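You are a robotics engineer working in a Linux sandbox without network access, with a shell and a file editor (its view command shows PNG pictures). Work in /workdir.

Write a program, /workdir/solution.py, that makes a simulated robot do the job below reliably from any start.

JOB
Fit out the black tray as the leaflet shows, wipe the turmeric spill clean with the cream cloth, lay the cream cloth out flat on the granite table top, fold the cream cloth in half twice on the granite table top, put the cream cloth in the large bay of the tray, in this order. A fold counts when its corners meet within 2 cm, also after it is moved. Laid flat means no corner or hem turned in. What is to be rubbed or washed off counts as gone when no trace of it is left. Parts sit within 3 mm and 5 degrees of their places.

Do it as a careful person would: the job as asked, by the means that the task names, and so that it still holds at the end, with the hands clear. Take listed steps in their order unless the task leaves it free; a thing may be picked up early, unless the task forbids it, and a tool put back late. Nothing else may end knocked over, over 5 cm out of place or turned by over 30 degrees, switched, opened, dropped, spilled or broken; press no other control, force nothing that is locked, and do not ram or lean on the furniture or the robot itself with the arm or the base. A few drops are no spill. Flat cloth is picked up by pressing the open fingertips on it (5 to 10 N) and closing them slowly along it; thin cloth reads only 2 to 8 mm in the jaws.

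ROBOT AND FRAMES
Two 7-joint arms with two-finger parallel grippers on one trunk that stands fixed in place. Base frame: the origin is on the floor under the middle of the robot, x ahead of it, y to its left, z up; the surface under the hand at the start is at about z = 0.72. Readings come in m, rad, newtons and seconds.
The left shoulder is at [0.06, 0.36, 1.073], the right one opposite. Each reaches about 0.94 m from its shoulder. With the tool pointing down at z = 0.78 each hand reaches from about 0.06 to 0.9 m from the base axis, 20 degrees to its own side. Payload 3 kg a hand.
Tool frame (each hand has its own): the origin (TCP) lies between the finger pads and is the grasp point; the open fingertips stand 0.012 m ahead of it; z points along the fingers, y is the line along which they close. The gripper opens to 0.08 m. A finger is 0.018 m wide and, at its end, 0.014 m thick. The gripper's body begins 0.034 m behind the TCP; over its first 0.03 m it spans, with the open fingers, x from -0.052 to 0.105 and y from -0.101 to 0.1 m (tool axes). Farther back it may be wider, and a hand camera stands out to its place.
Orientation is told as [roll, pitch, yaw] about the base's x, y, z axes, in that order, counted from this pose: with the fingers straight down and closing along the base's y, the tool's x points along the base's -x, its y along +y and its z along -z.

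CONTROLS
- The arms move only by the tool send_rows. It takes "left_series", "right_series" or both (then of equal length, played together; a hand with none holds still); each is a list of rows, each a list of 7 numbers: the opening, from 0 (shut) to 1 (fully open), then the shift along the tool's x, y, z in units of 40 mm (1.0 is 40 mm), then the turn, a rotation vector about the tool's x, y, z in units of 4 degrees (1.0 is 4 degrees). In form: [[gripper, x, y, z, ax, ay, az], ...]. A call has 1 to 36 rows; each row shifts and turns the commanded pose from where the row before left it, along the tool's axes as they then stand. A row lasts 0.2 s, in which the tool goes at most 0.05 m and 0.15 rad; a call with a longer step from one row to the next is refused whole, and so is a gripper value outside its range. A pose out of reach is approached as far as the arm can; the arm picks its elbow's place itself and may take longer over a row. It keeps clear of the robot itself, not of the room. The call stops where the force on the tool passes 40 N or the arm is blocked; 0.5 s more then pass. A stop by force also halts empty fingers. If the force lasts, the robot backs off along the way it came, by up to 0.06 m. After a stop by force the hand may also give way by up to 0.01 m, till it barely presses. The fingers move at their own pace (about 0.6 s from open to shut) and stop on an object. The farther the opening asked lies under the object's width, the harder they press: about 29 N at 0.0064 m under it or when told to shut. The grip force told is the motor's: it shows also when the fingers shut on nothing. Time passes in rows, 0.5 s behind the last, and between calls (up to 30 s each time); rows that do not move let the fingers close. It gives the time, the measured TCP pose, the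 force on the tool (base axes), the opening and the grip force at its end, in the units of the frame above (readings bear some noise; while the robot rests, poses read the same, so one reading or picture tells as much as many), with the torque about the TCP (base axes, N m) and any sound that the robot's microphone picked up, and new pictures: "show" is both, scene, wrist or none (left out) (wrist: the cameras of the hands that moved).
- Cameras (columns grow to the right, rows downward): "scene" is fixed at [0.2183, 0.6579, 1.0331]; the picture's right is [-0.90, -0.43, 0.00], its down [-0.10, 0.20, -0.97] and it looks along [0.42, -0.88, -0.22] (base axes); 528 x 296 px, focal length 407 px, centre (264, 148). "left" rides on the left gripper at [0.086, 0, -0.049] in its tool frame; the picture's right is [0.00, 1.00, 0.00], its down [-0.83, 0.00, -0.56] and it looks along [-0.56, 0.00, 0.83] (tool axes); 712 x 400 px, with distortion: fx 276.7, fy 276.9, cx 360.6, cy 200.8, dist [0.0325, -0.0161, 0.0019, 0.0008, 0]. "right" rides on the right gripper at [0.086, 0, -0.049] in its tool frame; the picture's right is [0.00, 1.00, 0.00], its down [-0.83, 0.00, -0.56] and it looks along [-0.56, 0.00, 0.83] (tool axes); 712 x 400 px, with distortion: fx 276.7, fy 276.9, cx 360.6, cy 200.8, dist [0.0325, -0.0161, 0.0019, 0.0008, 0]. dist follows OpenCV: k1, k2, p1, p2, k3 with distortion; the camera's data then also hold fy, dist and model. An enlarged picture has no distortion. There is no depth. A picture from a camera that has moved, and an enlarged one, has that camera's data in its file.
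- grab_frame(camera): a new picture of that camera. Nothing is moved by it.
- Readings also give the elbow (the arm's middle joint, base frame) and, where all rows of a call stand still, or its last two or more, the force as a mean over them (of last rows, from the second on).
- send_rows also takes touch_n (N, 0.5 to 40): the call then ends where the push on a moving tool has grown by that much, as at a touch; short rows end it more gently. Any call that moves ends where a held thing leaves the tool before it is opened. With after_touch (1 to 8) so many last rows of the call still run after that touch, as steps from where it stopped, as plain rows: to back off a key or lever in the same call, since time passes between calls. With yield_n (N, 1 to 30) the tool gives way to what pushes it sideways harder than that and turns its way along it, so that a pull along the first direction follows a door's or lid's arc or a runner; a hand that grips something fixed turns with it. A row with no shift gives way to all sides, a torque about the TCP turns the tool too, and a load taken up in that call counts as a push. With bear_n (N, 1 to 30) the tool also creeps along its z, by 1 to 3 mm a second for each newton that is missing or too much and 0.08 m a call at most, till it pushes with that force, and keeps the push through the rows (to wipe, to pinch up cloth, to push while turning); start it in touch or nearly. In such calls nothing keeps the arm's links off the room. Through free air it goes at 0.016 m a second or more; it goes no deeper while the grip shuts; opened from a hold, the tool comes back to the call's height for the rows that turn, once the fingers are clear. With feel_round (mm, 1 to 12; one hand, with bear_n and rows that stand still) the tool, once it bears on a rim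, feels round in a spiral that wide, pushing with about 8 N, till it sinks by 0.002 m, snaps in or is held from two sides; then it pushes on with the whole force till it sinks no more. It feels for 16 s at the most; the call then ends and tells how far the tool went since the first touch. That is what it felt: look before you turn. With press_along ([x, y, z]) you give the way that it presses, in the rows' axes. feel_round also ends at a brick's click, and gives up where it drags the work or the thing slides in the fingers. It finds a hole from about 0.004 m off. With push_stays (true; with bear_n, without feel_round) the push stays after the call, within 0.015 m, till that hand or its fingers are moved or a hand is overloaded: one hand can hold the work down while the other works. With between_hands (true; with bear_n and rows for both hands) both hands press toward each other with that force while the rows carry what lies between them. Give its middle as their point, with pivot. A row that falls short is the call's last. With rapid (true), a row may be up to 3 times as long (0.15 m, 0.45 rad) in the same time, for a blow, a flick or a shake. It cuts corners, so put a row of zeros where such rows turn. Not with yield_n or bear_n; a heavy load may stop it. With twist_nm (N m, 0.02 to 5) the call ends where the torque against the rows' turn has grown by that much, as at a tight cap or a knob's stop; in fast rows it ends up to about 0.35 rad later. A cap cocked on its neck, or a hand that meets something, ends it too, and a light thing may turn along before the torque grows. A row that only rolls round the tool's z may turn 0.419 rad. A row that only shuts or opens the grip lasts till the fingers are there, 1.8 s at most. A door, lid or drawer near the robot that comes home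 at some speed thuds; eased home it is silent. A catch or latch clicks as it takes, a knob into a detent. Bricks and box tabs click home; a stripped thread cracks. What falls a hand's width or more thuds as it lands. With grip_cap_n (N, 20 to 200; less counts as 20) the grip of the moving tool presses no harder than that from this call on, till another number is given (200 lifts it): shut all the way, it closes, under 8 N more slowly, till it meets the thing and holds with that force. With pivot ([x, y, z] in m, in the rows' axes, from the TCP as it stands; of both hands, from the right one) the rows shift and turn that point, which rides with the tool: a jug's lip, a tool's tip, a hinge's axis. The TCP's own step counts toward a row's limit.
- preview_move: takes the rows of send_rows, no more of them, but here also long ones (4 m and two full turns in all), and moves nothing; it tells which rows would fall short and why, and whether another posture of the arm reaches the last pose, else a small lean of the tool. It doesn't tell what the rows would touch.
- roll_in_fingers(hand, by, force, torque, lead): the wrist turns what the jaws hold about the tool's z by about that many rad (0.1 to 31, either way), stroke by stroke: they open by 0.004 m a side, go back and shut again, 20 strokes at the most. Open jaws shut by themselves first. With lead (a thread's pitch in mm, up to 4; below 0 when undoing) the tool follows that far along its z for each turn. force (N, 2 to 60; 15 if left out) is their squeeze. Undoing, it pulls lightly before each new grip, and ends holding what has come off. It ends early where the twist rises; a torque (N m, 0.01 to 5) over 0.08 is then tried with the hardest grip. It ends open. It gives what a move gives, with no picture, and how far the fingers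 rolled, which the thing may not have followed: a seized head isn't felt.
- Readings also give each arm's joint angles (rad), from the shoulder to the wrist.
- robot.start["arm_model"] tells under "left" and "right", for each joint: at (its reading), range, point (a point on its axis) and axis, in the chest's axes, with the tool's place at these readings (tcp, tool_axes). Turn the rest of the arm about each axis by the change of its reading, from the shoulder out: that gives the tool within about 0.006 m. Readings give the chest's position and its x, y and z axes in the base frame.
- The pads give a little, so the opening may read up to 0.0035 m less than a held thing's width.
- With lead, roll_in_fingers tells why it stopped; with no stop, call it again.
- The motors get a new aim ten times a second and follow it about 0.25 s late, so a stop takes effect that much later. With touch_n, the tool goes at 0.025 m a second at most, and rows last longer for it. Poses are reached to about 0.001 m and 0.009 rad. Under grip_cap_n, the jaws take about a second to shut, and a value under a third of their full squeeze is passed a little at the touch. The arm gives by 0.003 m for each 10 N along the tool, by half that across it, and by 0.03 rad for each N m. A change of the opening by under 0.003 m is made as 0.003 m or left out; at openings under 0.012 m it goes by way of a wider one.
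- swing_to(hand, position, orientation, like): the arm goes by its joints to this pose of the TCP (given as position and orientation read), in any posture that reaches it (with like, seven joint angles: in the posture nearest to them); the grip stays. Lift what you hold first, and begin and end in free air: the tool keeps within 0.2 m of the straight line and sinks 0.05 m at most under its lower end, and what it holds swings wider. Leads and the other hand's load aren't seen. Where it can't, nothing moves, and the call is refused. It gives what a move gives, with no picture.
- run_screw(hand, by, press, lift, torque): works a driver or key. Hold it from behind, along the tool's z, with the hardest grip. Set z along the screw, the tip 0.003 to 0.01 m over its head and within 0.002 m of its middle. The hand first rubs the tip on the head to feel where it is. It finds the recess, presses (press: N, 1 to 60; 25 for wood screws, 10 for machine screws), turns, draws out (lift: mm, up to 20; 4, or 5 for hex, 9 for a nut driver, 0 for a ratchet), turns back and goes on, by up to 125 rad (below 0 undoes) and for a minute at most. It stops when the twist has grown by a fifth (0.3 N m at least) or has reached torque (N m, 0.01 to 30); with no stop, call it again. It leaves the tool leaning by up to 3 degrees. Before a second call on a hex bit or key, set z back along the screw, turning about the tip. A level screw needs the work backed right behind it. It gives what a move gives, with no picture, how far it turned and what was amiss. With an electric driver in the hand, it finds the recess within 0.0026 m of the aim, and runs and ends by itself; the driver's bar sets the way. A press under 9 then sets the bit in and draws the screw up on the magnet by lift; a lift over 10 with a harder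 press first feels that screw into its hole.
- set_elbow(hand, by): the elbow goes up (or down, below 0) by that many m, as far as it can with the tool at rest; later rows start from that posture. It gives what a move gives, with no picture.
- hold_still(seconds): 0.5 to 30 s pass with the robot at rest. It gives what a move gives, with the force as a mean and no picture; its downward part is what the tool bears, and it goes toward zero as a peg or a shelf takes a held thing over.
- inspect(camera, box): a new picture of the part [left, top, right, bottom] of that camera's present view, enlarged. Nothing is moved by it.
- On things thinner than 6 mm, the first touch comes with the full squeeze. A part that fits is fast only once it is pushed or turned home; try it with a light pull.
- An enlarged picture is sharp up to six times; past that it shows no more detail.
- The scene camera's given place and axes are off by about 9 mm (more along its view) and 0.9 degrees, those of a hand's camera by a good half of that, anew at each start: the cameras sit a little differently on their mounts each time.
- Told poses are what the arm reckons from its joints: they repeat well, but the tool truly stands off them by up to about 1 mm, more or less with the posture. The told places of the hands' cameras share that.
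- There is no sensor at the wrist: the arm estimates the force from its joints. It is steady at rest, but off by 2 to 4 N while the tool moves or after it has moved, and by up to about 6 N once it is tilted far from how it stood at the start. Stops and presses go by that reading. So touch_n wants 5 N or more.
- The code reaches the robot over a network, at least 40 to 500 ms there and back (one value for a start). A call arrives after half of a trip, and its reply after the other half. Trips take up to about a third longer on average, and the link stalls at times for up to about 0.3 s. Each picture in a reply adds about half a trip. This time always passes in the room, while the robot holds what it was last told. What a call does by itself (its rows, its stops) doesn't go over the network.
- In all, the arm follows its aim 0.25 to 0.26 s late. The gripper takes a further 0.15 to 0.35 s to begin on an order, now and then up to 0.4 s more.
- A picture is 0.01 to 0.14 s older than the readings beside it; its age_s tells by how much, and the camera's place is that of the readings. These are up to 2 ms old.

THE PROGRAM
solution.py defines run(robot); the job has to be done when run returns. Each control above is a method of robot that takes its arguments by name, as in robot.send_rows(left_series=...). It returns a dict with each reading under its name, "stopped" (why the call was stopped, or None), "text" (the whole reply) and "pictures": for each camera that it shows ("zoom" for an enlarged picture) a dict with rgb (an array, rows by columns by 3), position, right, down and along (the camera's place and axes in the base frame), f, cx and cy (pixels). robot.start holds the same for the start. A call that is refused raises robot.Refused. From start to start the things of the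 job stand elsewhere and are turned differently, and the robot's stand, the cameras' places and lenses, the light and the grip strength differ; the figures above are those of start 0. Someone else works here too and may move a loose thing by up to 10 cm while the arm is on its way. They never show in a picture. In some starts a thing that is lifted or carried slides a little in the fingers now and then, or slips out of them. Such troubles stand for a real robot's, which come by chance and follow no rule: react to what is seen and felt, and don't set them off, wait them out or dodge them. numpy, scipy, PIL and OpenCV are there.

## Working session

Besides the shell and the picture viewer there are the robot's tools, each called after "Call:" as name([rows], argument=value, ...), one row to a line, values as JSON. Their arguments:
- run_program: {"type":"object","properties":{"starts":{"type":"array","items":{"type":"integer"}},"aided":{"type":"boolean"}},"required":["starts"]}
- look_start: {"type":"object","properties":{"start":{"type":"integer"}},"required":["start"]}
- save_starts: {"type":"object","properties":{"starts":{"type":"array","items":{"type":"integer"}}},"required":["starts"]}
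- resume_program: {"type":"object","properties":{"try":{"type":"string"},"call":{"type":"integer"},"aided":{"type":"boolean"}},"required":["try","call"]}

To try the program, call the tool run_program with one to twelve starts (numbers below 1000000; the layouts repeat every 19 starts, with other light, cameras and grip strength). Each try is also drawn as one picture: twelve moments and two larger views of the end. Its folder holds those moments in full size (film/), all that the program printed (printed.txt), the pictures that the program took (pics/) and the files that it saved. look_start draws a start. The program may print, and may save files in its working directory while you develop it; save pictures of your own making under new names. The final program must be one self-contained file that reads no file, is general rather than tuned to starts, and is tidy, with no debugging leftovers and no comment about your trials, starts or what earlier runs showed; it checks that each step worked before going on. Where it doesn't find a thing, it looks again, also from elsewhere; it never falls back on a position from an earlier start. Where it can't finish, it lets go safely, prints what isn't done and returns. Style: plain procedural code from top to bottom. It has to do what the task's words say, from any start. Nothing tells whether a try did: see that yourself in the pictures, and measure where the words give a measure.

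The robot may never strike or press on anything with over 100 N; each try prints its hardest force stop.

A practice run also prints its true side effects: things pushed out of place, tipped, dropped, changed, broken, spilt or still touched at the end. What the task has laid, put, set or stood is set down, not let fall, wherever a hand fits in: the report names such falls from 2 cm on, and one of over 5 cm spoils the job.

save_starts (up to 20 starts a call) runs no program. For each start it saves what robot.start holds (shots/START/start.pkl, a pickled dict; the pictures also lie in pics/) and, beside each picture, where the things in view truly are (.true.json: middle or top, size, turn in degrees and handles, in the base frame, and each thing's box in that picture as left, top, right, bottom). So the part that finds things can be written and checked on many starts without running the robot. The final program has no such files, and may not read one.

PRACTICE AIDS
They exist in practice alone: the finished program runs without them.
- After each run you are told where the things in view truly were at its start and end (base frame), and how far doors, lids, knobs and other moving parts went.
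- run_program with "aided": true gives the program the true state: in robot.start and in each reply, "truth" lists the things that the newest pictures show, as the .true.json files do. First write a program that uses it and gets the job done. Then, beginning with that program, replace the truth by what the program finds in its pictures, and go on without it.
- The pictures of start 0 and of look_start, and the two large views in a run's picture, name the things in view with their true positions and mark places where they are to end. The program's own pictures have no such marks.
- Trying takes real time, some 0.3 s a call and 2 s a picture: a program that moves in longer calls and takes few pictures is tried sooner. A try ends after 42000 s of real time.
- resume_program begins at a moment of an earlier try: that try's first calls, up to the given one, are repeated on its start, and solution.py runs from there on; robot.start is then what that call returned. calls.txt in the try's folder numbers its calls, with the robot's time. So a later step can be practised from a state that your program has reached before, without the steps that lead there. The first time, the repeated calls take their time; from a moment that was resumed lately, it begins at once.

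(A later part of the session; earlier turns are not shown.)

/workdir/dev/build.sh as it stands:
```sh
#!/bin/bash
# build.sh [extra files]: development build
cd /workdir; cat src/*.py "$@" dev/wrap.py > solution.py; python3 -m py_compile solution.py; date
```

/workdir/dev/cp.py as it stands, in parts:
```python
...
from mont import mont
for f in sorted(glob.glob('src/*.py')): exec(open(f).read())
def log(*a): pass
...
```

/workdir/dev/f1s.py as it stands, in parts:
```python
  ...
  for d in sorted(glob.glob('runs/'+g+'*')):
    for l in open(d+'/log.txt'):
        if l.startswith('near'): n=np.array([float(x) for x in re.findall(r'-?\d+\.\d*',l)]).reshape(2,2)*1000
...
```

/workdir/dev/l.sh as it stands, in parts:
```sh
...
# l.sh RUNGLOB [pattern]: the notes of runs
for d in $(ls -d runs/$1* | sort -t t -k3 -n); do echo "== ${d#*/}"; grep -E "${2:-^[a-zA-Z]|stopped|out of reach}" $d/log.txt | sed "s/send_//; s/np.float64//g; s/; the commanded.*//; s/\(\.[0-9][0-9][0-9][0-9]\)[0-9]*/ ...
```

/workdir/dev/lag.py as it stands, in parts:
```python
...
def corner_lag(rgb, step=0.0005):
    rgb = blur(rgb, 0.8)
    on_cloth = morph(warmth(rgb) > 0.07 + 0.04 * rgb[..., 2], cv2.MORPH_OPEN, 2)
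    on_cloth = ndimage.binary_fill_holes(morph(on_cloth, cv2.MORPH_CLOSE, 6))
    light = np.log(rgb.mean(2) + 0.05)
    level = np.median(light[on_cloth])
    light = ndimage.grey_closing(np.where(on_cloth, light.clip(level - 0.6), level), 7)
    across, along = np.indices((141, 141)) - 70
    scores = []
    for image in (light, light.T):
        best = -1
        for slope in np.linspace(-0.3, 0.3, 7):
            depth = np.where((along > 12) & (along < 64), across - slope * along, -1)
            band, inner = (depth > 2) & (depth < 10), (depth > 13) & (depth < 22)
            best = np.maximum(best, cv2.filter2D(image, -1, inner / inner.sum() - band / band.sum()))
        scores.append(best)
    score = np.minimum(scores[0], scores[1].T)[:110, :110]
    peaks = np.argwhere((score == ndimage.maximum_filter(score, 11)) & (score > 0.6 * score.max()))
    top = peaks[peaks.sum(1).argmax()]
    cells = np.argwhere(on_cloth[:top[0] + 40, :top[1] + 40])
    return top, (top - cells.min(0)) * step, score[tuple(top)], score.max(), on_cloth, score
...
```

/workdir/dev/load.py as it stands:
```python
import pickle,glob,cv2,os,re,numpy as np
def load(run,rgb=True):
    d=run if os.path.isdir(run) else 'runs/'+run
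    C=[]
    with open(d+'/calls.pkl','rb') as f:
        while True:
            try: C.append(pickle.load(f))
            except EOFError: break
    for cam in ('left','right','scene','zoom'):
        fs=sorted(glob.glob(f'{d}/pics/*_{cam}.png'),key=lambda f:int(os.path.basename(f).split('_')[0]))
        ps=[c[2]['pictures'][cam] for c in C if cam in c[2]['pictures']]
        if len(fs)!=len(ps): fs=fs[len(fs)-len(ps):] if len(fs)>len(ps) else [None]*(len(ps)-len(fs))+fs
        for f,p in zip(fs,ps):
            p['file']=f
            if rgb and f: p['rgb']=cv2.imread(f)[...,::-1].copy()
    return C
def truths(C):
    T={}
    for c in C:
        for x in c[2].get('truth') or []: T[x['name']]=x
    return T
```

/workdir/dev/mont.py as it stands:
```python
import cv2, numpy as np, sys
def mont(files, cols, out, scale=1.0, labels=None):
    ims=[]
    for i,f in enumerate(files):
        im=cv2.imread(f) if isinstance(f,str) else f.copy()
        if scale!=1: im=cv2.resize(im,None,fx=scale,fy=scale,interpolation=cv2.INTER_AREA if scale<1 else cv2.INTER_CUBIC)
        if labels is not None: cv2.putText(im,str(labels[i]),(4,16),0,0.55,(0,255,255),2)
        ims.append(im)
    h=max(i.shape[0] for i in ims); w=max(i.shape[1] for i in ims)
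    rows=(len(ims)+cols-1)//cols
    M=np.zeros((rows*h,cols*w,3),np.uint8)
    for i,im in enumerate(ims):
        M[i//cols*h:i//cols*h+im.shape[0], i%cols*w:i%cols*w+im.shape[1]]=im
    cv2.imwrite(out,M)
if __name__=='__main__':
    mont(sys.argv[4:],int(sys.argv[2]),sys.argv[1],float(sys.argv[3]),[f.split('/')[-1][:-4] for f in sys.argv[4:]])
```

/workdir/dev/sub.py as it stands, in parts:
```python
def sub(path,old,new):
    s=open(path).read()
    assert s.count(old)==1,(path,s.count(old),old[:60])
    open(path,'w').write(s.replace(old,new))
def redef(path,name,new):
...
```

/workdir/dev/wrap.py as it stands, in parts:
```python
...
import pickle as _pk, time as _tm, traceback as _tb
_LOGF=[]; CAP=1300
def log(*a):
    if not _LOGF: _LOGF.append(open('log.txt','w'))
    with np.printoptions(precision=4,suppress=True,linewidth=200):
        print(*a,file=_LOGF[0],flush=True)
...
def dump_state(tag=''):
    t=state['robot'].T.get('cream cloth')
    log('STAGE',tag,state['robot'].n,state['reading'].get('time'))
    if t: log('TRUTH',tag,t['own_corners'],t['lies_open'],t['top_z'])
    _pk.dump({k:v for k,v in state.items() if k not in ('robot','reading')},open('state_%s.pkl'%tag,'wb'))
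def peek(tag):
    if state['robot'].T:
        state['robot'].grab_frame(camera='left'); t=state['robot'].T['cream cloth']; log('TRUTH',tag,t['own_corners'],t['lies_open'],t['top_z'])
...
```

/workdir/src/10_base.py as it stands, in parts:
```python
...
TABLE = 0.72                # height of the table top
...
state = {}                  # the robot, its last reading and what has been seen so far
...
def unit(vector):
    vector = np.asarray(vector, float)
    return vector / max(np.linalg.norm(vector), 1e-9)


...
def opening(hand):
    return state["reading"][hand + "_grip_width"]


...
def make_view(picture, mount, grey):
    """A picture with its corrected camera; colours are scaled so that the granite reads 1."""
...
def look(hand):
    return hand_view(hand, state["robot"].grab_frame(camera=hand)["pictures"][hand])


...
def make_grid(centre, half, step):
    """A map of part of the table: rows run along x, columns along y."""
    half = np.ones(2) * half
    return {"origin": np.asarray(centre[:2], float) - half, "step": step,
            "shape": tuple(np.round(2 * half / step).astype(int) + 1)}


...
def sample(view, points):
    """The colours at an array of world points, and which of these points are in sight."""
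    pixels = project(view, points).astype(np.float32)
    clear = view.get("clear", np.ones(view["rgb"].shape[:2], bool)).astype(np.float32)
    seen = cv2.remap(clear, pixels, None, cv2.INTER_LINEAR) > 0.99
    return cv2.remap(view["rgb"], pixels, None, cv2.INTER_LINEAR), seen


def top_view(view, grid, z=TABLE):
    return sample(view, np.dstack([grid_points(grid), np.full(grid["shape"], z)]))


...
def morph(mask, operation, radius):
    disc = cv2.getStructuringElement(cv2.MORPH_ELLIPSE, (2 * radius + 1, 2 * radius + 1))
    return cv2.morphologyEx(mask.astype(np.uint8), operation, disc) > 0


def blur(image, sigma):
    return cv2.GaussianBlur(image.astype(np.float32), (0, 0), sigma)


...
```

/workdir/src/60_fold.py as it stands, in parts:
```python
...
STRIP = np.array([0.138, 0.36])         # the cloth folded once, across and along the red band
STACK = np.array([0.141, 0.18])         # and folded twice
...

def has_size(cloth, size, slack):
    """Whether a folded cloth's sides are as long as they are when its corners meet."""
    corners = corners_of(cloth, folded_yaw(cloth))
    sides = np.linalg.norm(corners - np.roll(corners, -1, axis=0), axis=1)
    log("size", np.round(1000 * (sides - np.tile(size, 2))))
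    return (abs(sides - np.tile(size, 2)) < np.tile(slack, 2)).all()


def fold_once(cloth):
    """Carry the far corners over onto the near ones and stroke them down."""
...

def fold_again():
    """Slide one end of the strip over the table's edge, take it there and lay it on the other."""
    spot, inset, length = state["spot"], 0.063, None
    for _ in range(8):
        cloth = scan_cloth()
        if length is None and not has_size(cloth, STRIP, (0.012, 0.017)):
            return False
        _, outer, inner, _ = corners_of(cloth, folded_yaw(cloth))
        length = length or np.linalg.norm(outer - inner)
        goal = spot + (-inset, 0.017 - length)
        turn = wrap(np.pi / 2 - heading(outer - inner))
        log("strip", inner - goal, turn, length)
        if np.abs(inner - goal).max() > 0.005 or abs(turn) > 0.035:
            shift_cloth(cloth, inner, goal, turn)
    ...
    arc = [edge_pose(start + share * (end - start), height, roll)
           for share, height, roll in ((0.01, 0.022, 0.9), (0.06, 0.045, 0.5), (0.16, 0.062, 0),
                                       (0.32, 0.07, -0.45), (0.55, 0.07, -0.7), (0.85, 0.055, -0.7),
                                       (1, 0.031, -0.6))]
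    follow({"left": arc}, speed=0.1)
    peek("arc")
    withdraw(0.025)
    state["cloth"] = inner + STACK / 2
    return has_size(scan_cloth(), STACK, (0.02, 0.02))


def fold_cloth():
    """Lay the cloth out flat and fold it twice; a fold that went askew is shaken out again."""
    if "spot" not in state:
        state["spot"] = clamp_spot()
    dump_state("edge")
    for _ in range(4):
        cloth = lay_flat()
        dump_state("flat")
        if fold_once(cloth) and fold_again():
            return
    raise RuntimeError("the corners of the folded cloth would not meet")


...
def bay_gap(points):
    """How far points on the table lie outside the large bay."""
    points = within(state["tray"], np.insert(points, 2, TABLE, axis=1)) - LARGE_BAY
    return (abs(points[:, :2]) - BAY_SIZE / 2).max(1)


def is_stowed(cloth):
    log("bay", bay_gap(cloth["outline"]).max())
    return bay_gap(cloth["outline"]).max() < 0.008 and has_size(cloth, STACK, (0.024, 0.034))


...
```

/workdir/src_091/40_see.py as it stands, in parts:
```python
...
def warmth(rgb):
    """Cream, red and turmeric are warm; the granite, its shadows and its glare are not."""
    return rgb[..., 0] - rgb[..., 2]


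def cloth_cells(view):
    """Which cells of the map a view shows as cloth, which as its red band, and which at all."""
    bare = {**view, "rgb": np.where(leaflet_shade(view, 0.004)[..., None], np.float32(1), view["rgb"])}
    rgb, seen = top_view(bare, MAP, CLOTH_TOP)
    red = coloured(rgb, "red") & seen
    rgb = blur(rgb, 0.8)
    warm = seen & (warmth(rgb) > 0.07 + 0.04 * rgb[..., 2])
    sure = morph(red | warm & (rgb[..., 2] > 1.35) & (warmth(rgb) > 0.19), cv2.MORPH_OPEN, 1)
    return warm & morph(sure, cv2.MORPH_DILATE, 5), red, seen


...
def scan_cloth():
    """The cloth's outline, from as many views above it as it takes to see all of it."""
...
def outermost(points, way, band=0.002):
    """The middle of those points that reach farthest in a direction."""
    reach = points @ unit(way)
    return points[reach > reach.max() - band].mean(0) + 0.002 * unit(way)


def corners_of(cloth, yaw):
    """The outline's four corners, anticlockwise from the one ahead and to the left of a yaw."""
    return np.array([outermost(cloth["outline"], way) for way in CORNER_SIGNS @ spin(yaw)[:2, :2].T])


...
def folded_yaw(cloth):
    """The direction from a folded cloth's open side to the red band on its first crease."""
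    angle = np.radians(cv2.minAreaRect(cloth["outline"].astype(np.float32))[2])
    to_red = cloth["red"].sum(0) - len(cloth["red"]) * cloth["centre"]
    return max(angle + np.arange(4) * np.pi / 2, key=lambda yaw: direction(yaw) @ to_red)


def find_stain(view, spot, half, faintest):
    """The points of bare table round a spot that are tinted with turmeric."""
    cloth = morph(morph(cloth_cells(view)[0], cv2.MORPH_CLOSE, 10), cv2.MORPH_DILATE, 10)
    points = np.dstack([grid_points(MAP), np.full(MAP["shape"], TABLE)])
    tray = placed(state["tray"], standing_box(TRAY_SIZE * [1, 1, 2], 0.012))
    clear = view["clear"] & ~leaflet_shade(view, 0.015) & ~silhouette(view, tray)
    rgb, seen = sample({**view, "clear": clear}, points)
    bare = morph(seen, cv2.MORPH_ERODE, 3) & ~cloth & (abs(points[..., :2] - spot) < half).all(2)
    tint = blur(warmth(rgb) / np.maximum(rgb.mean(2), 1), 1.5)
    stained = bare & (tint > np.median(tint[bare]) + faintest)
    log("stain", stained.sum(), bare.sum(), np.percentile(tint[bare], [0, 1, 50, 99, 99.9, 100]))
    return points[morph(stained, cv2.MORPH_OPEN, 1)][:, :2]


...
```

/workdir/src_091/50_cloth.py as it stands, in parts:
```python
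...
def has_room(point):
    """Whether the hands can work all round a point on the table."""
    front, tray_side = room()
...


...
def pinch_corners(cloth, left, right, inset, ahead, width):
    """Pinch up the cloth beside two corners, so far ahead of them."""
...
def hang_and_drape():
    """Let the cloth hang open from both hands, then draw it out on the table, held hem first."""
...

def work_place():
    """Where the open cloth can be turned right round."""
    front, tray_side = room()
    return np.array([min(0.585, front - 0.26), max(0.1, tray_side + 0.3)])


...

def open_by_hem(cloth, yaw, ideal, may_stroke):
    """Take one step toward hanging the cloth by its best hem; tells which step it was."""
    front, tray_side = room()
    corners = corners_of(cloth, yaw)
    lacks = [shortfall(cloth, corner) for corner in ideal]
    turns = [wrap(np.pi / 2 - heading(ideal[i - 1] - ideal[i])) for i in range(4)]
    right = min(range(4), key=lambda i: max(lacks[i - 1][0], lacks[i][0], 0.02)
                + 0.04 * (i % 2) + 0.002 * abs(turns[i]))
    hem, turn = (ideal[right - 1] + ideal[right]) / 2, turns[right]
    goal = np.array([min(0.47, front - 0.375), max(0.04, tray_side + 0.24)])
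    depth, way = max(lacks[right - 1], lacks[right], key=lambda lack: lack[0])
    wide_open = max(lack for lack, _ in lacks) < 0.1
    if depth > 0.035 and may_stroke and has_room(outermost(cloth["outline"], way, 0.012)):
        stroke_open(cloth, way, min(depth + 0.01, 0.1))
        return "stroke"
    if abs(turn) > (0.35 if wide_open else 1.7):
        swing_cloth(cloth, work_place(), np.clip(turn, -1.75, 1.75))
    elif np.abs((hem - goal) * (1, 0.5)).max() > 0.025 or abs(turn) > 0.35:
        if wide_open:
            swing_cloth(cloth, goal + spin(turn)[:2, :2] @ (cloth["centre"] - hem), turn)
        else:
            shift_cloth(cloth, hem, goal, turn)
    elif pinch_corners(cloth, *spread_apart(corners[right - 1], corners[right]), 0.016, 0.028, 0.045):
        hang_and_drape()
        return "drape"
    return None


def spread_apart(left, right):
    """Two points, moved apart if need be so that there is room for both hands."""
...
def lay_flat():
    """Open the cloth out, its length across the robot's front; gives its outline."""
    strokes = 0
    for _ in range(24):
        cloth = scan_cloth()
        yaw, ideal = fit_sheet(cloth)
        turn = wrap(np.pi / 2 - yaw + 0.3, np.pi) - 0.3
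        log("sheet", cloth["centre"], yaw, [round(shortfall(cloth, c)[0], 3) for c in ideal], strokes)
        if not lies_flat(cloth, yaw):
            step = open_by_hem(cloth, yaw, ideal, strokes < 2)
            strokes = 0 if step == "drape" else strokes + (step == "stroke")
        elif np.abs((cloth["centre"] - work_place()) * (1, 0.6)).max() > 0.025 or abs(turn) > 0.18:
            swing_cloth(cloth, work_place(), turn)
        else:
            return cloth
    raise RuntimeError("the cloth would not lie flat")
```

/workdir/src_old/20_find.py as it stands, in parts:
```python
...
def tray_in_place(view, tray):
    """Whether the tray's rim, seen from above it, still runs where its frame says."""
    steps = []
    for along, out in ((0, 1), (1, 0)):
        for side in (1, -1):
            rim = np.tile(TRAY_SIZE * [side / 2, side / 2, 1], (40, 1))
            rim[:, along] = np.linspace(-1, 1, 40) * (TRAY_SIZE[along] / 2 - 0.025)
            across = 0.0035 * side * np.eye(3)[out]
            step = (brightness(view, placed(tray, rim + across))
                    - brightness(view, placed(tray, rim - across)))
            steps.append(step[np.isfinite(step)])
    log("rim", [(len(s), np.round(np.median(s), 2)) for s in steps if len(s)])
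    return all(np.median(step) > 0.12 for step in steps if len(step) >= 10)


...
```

View /workdir/view/a.png

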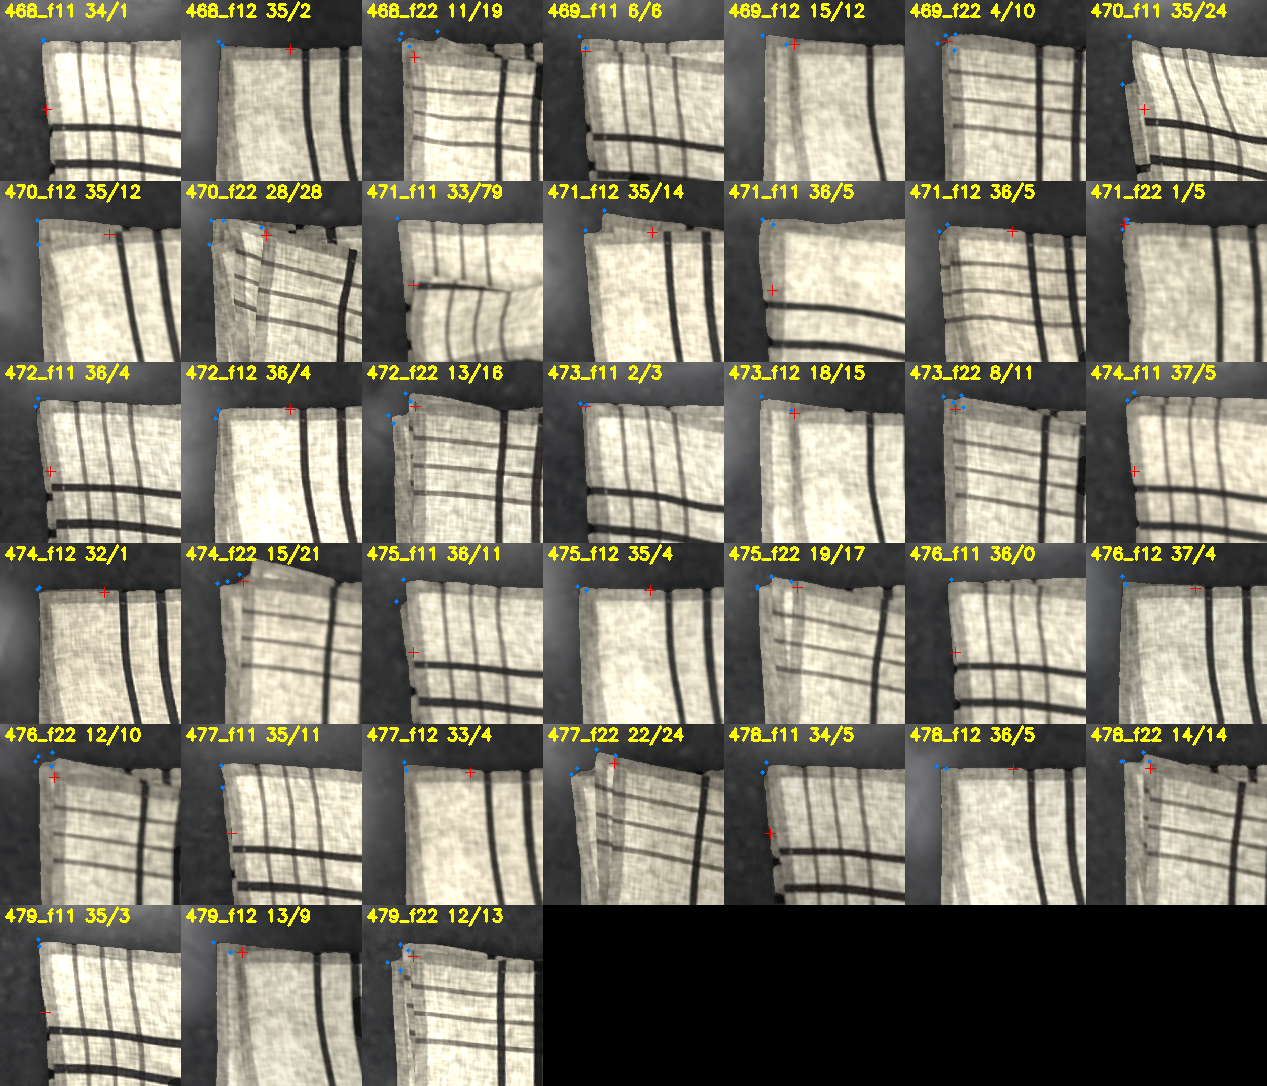

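```bash
cd /workdir && sed -i 's/level), 7)/level), 11)/; s/score > 0.6 \* score.max()/score > 0.7 * score.max()/' dev/lag.py && python3 dev/lag.py 093 '' v | awk '{print $1,$2,$3,$4,$5,$6,$7,$8,$9,$10,$11,$12,$13}' | sed -E 's/\[[^]]*$//; s/\. /,/g' | cut -c1-60 | paste - - | column -t -s$'\t'
```

```text
bash: column: command not found
```

```bash
cd /workdir && python3 - <<'E'
import re
s=open('dev/lag.py').read()
s=re.sub(r"    if len\(sys.argv\)>3:.*\n","    if len(sys.argv)>3: print(d['name'],'%d,%d=%d s%.2f/%.2f true %d,%d=%d/%d'%(*np.round(lag*1000),round(1000*np.hypot(*lag)),s,sm,*np.round(1000*np.ptp(Q,axis=0)),round(1000*g2),round(1000*g3)))\n",s)
open('dev/lag.py','w').write(s)
E
python3 dev/lag.py 093 '' v | paste - - -
```

```text
468_f11 1,3=3 s0.36/0.36 true 1,0=1/8	468_f12 2,7=7 s0.41/0.41 true 2,2=3/12	468_f22 11,7=13 s0.36/0.36 true 7,19=20/21
468_st1 2,4=4 s0.38/0.38 true 2,8=8/9	468_st1 3,4=5 s0.39/0.39 true 2,8=8/8	469_f11 6,2=6 s0.41/0.41 true 6,3=7/7
469_f12 6,12=14 s0.33/0.33 true 4,12=12/19	469_f22 4,2=5 s0.38/0.38 true 8,9=10/10	469_st1 4,6=7 s0.37/0.37 true 12,5=12/13
469_st1 4,6=7 s0.38/0.38 true 11,6=11/12	470_f11 2,1=2 s0.32/0.32 true 24,4=24/26	470_f12 12,5=13 s0.39/0.39 true 12,1=12/17
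470_f22 10,29=31 s0.35/0.35 true 12,26=29/29	470_st1 2,5=5 s0.37/0.37 true 22,10=22/24	470_st1 2,5=5 s0.39/0.39 true 21,10=21/24
471_f11 31,8=32 s0.20/0.28 true 79,12=79/79	471_f12 12,2=12 s0.39/0.39 true 10,10=15/19	471_f11 5,8=9 s0.40/0.40 true 3,5=6/15
471_f12 2,7=7 s0.39/0.39 true 3,4=5/12	471_f22 2,2=2 s0.36/0.36 true 5,3=6/9	471_st1 7,12=14 s0.36/0.36 true 3,9=9/9
471_st1 5,12=13 s0.38/0.38 true 2,8=8/9	472_f11 1,4=4 s0.36/0.36 true 4,2=4/7	472_f12 2,5=5 s0.42/0.42 true 4,2=4/14
472_f22 8,12=14 s0.39/0.39 true 15,11=17/17	472_st1 4,14=15 s0.39/0.39 true 3,15=15/16	472_st1 2,15=15 s0.40/0.40 true 3,16=16/17
473_f11 2,2=2 s0.41/0.41 true 1,3=3/5	473_f12 8,14=16 s0.31/0.31 true 7,15=16/21	473_f22 8,6=10 s0.38/0.38 true 6,10=11/11
473_st1 2,0=2 s0.36/0.36 true 11,5=11/12	473_st1 4,0=4 s0.34/0.34 true 11,5=11/12	474_f11 7,0=7 s0.38/0.38 true 4,4=6/10
474_f12 2,6=6 s0.40/0.40 true 1,1=1/13	474_f22 12,12=16 s0.33/0.33 true 13,16=21/22	474_st1 2,11=11 s0.38/0.38 true 9,12=15/17
474_st1 2,12=12 s0.39/0.39 true 9,12=15/17	475_f11 2,4=4 s0.30/0.30 true 11,3=12/15	475_f12 2,4=4 s0.37/0.37 true 2,4=4/15
475_f22 8,19=20 s0.30/0.30 true 6,17=17/18	475_st1 2,6=6 s0.36/0.36 true 8,6=9/10	475_st1 2,7=7 s0.37/0.37 true 9,6=9/10
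476_f11 0,0=1 s0.39/0.39 true 0,0=0/9	476_f12 4,7=7 s0.42/0.42 true 4,2=4/15	476_f22 10,8=12 s0.38/0.38 true 7,9=10/10
476_st1 0,4=4 s0.39/0.39 true 4,8=8/8	476_st1 0,4=4 s0.39/0.39 true 4,8=8/8	477_f11 1,2=3 s0.36/0.36 true 11,1=11/13
477_f12 4,4=5 s0.41/0.41 true 4,1=4/15	477_f22 6,22=22 s0.34/0.34 true 12,22=24/24	477_st1 4,12=12 s0.36/0.36 true 15,12=17/17
477_st1 2,12=12 s0.38/0.38 true 15,12=17/17	478_f11 1,4=4 s0.34/0.34 true 5,2=5/9	478_f12 1,5=5 s0.39/0.39 true 1,5=5/15
478_f22 10,15=18 s0.36/0.36 true 4,14=14/15	478_st1 1,3=3 s0.36/0.36 true 11,6=11/11	478_st1 0,2=3 s0.37/0.37 true 12,6=12/12
479_f11 0,1=1 s0.33/0.33 true 3,1=3/4	479_f12 8,11=13 s0.35/0.35 true 5,9=9/16	479_f22 7,9=11 s0.39/0.39 true 13,11=13/13
479_st1 4,13=14 s0.35/0.35 true 7,11=13/13	479_st1 4,11=12 s0.36/0.36 true 7,12=14/14	
```

```bash
cd /workdir && awk '/STAGE fold1/{p++} p==1' runs/093_start471/log.txt | grep -E '^(sheet|flat|WIDTH|STAGE)' | cut -c1-110 | sed 's/np.float64//g; s/[()]//g' | awk '/^flat/{next} {print}' | cut -c1-90; cat > dev/sh.py <<'E'
# sh.py RUN first last : top views at each 'sheet' step
import sys,glob,pickle; sys.path.insert(0,'dev')
from load import *
from mont import mont
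for f in sorted(glob.glob('src/*.py')): exec(open(f).read())
r=glob.glob('runs/'+sys.argv[1])[0]; C=load(r,rgb=False); S=pickle.load(open(sorted(glob.glob(r+'/state_*.pkl'))[0],'rb'))
ims=[];L=[];n=0;j=0
for l in open(r+'/log.txt'):
    if l.startswith('  #') and 'grab_frame' in l: n=int(l.split()[0][1:]); h=l.split()[2]
    if l.startswith('sheet'):
        j+=1
        if not int(sys.argv[2])<=j<=int(sys.argv[3]): continue
        c=[float(x) for x in l[l.index('[')+1:l.index(']')].split()]
        p=C[n][2]['pictures'][h]; p['rgb']=cv2.imread(p['file'])[...,::-1].copy()
        rgb,_=top_view(make_view(p,S['mount'][h],S['grey'][h]),make_grid(c,0.22,0.22/85),TABLE+0.004)
        ims.append(np.clip(rgb**0.8*105,0,255).astype(np.uint8)[::-1,::-1,::-1].copy()); L.append(str(j))
mont(ims,7,'view/a.png',1,L)
E
python3 dev/sh.py 093_start471 8 28
```

```text
STAGE fold1 207 412.8
sheet [0.4962 0.1011] 1.806415775814131 [0.006, 0.007, 0.133, 0
sheet [0.5398 0.0359] 1.5707963267948966 [0.006, 0.008, 0.133, 
WIDTH 0.0 0.0028
WIDTH 0.0 0.0028
sheet [0.5368 0.036 ] 1.5446163880149817 [0.006, 0.013, 0.134, 
WIDTH 0.0 0.0045
WIDTH 0.0 0.0045
sheet [0.5407 0.0363] 1.5446163880149817 [0.007, 0.011, 0.138, 
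WIDTH 0.0 0.0045
WIDTH 0.0 0.0045
sheet [0.5439 0.0369] 1.5184364492350666 [0.004, 0.011, 0.136, 
WIDTH 0.0 0.0053
WIDTH 0.0 0.0053
sheet [0.5459 0.0371] 1.4922565104551517 [0.005, 0.01, 0.135, 0
WIDTH 0.0 0.0034
WIDTH 0.0 0.0034
sheet [0.5489 0.0358] 1.4922565104551517 [0.004, 0.011, 0.137, 
WIDTH 0.0 0.007
WIDTH 0.0 0.007
sheet [0.5512 0.0359] 1.4922565104551517 [0.005, 0.01, 0.137, 0
WIDTH 0.0 0.0081
WIDTH 0.0 0.0081
sheet [0.5557 0.0358] 1.4660765716752369 [0.005, 0.01, 0.136, 0
WIDTH 0.0 0.0081
WIDTH 0.0 0.0081
sheet [0.5591 0.0357] 1.4398966328953218 [0.003, 0.01, 0.135, 0
WIDTH 0.0 0.0084
WIDTH 0.0 0.0084
sheet [0.5616 0.0354] 1.4398966328953218 [0.004, 0.01, 0.135, 0
WIDTH 0.0 0.0081
WIDTH 0.0 0.0081
sheet [0.5628 0.0349] 1.413716694115407 [0.004, 0.008, 0.133, 0
WIDTH 0.0 0.0084
WIDTH 0.0 0.0084
sheet [0.5666 0.035 ] 1.387536755335492 [0.003, 0.01, 0.13, 0.1
sheet [0.5426 0.0362] 1.5446163880149817 [0.002, 0.01, 0.131, 0
WIDTH 0.0 0.0078
WIDTH 0.0 0.0078
sheet [0.545  0.0359] 1.5446163880149817 [0.005, 0.008, 0.133, 
WIDTH 0.0 0.0084
WIDTH 0.0 0.0084
sheet [0.5489 0.035 ] 1.5184364492350666 [0.005, 0.007, 0.134, 
WIDTH 0.0078 0.0025
WIDTH 0.002 0.0025
sheet [0.4774 0.0339] 1.6231562043547265 [0.055, 0.027, 0.011, 
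sheet [0.5788 0.1005] 0.1308996938995747 [0.062, 0.021, 0.017, 
sheet [0.6394 0.0326] 0.0 [0.058, 0.02, 0.013, 0.001] 0
WIDTH 0.0025 0.0022
WIDTH 0.0025 0.0022
sheet [0.5211 0.0562] 0.026179938779914945 [-0.0, 0.006, 0.008, 
sheet [0.583  0.1023] 1.5707963267948966 [0.008, 0.003, -0.001, 
STAGE flat 404 882.1
WIDTH 0.0025 0.0025
WIDTH 0.0025 0.0025
```

View /workdir/view/a.png

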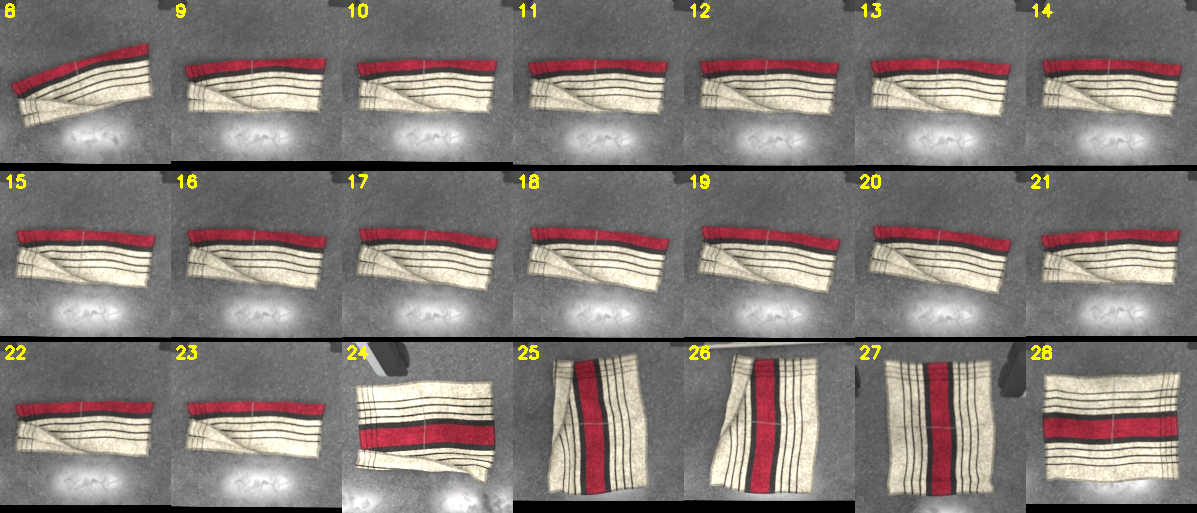

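```bash
cd /workdir && python3 - <<'E'
import sys; sys.path.insert(0,'/workdir/dev')
from sub import *
sub('src/40_see.py','''def find_stain(''','''def corner_spread(corners, index):
    """Look closely at one corner of a folded cloth: how far does the top layer's corner lie
    inside the outermost ones? Only the top layer shows its dark hem along both sides."""
    corner, step = corners[index], 0.0005
    ways = np.array([unit(corners[i] - corner) for i in (index - 1, index + 1)])
    points = corner + (np.moveaxis(np.indices((180, 180)), 0, -1) * step - 0.02) @ ways
    view = look_down_on(corner + (0.075, 0), 0.1)
    rgb = blur(sample(view, np.insert(points, 2, TABLE + 0.007, axis=2))[0], 0.8)
    cloth = morph(morph(is_warm(rgb), cv2.MORPH_OPEN, 2), cv2.MORPH_CLOSE, 6)
    cloth = ndimage.binary_fill_holes(cloth)
    if not cloth[:60, :60].any():
        return np.inf
    light = np.log(rgb.mean(2) + 0.05)
    level = np.median(light[cloth])
    light = ndimage.grey_closing(np.where(cloth, light.clip(level - 0.6), level), 11)
    across, along = np.indices((141, 141)) - 70
    kernels = []
    for slope in np.linspace(-0.3, 0.3, 7):
        depth = np.where((along > 12) & (along < 64), across - slope * along, -1)
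        hem, inner = (depth > 2) & (depth < 10), (depth > 13) & (depth < 22)
        kernels.append(inner / inner.sum() - hem / hem.sum())
    score = np.minimum(*[np.max([cv2.filter2D(light, -1, kernel) for kernel in side], axis=0)
                         for side in (kernels, np.swapaxes(kernels, 1, 2))])[:110, :110]
    peaks = (score == ndimage.maximum_filter(score, 11)) & (score > 0.7 * score.max())
    top = max(np.argwhere(peaks), key=sum, default=np.array(score.shape))
    near = np.argwhere(cloth[:top[0] + 30, :top[1] + 30])
    spread = np.linalg.norm(top - near.min(0, initial=180)) * step
    log("spread", index, top - near.min(0, initial=180), round(1000 * spread, 1), round(score[tuple(top - 1)], 2), round(score.max(), 2))
    return spread


def find_stain(''')
sub('src/40_see.py','''def cloth_cells(view):''','''def is_warm(rgb):
    return warmth(rgb) > 0.07 + 0.04 * rgb[..., 2]


def cloth_cells(view):''')
sub('src/40_see.py','warm = seen & (warmth(rgb) > 0.07 + 0.04 * rgb[..., 2])','warm = seen & is_warm(rgb)')
redef('src/60_fold.py','has_size','''
def is_folded(cloth, size, slack, open_corners, spread):
    """Whether a folded cloth's sides are as long as they should be, and its corners meet."""
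    corners = corners_of(cloth, folded_yaw(cloth))
    sides = np.linalg.norm(corners - np.roll(corners, -1, axis=0), axis=1)
    log("size", np.round(1000 * (sides - np.tile(size, 2))))
    return ((abs(sides - np.tile(size, 2)) < np.tile(slack, 2)).all()
            and all(corner_spread(corners, index) < spread for index in open_corners))
''')
sub('src/60_fold.py','def fold_again():','def fold_again(spread):')
sub('src/60_fold.py','not has_size(cloth, STRIP, (0.012, 0.017))','not is_folded(cloth, STRIP, (0.012, 0.017), (1, 2), spread)')
sub('src/60_fold.py','    return has_size(scan_cloth(), STACK, (0.02, 0.02))','    cloth = scan_cloth(); peek("fold2")\n    return is_folded(cloth, STACK, (0.02, 0.02), (2,), spread)')
sub('src/60_fold.py','''    for _ in range(4):
        cloth = lay_flat()
        dump_state("flat")
        if fold_once(cloth) and fold_again():''','''    for spread in (0.017, 0.017, 0.018, 0.019, 0.02, 0.021):
        cloth = lay_flat()
        dump_state("flat")
        if fold_once(cloth) and fold_again(spread):''')
sub('src/60_fold.py','''    return bay_gap(cloth["outline"]).max() < 0.008 and has_size(cloth, STACK, (0.024, 0.034))''',
'''    return (bay_gap(cloth["outline"]).max() < 0.008
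            and is_folded(cloth, STACK, (0.024, 0.034), (1,), 0.02))''')
sub('src/50_cloth.py','def open_by_hem(cloth, yaw, ideal, may_stroke):\n    """Take one step toward hanging the cloth by its best hem; tells which step it was."""',
'def open_by_hem(cloth, yaw, ideal, steps):\n    """Take one step toward hanging the cloth by its best hem, given the steps taken since it\n    last hung; tells which step it was."""')
sub('src/50_cloth.py','''    if depth > 0.035 and may_stroke and has_room(outermost(cloth["outline"], way, 0.012)):''',
'''    may_stroke = steps.count("stroke") < 2 and has_room(outermost(cloth["outline"], way, 0.012))
    pinch = PINCHES[steps.count("miss") % len(PINCHES)]
    if depth > 0.035 and may_stroke:''')
sub('src/50_cloth.py','''    elif pinch_corners(cloth, *spread_apart(corners[right - 1], corners[right]), 0.016, 0.028, 0.045):
        hang_and_drape()
        return "drape"
    return None
''','''    elif pinch_corners(cloth, *spread_apart(corners[right - 1], corners[right]), *pinch):
        hang_and_drape()
        return "drape"
    else:
        return "miss"
    return "slide"
''')
sub('src/50_cloth.py','''    strokes = 0
    for _ in range(24):''','''    steps = []
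    for _ in range(36):''')
sub('src/50_cloth.py','''            step = open_by_hem(cloth, yaw, ideal, strokes < 2)
            strokes = 0 if step == "drape" else strokes + (step == "stroke")''','''            step = open_by_hem(cloth, yaw, ideal, steps)
            steps = [] if step == "drape" else steps + [step]''')
sub('src/50_cloth.py','for c in ideal], strokes)','for c in ideal], *steps)')
sub('src/50_cloth.py','''def work_place():''','''# Ways to pinch beside a hem's corners, taken in turn: how far in, how far ahead, what opening.
PINCHES = ((0.016, 0.028, 0.045), (0.02, 0.017, 0.04), (0.02, 0.043, 0.075), (0.035, 0.028, 0.045))


def work_place():''')
E
cat > dev/cv.py <<'E'


# the first finished stack is rejected, to exercise folding anew
_fold_again = fold_again
def fold_again(spread):
    ok = _fold_again(spread)
    if ok and not state.get("forced"):
        state["forced"] = True; log("FORCED"); return False
    return ok
E
sed -i 's/CAP=1300/CAP=2000/' dev/wrap.py; dev/build.sh dev/cv.py; python3 dev/undef.py
python3 - <<'E'
import sys,glob,pickle
for f in sorted(glob.glob('/workdir/src/*.py')): exec(open(f).read())
def log(*a): pass
o=[]
for f in sorted(glob.glob('/workdir/runs/093*/corner_*f2*.pkl')):
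    d=pickle.load(open(f,'rb')); d['view']['rgb']=d['view']['rgb'].astype(np.float32)
    look_down_on=lambda *a: d['view']
    o.append(round(1000*corner_spread(d['corners'],d['i'])))
print(o, corner_spread(d['corners']+0.05,2), corner_spread(d['corners']-0.08,2))
E
```

```text
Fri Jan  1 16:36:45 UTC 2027
unused {'begin'}
[13, 4, 30, 2, 14, 10, 16, 20, 12, 24, 18, 13] 0.030955613384328215 inf
```

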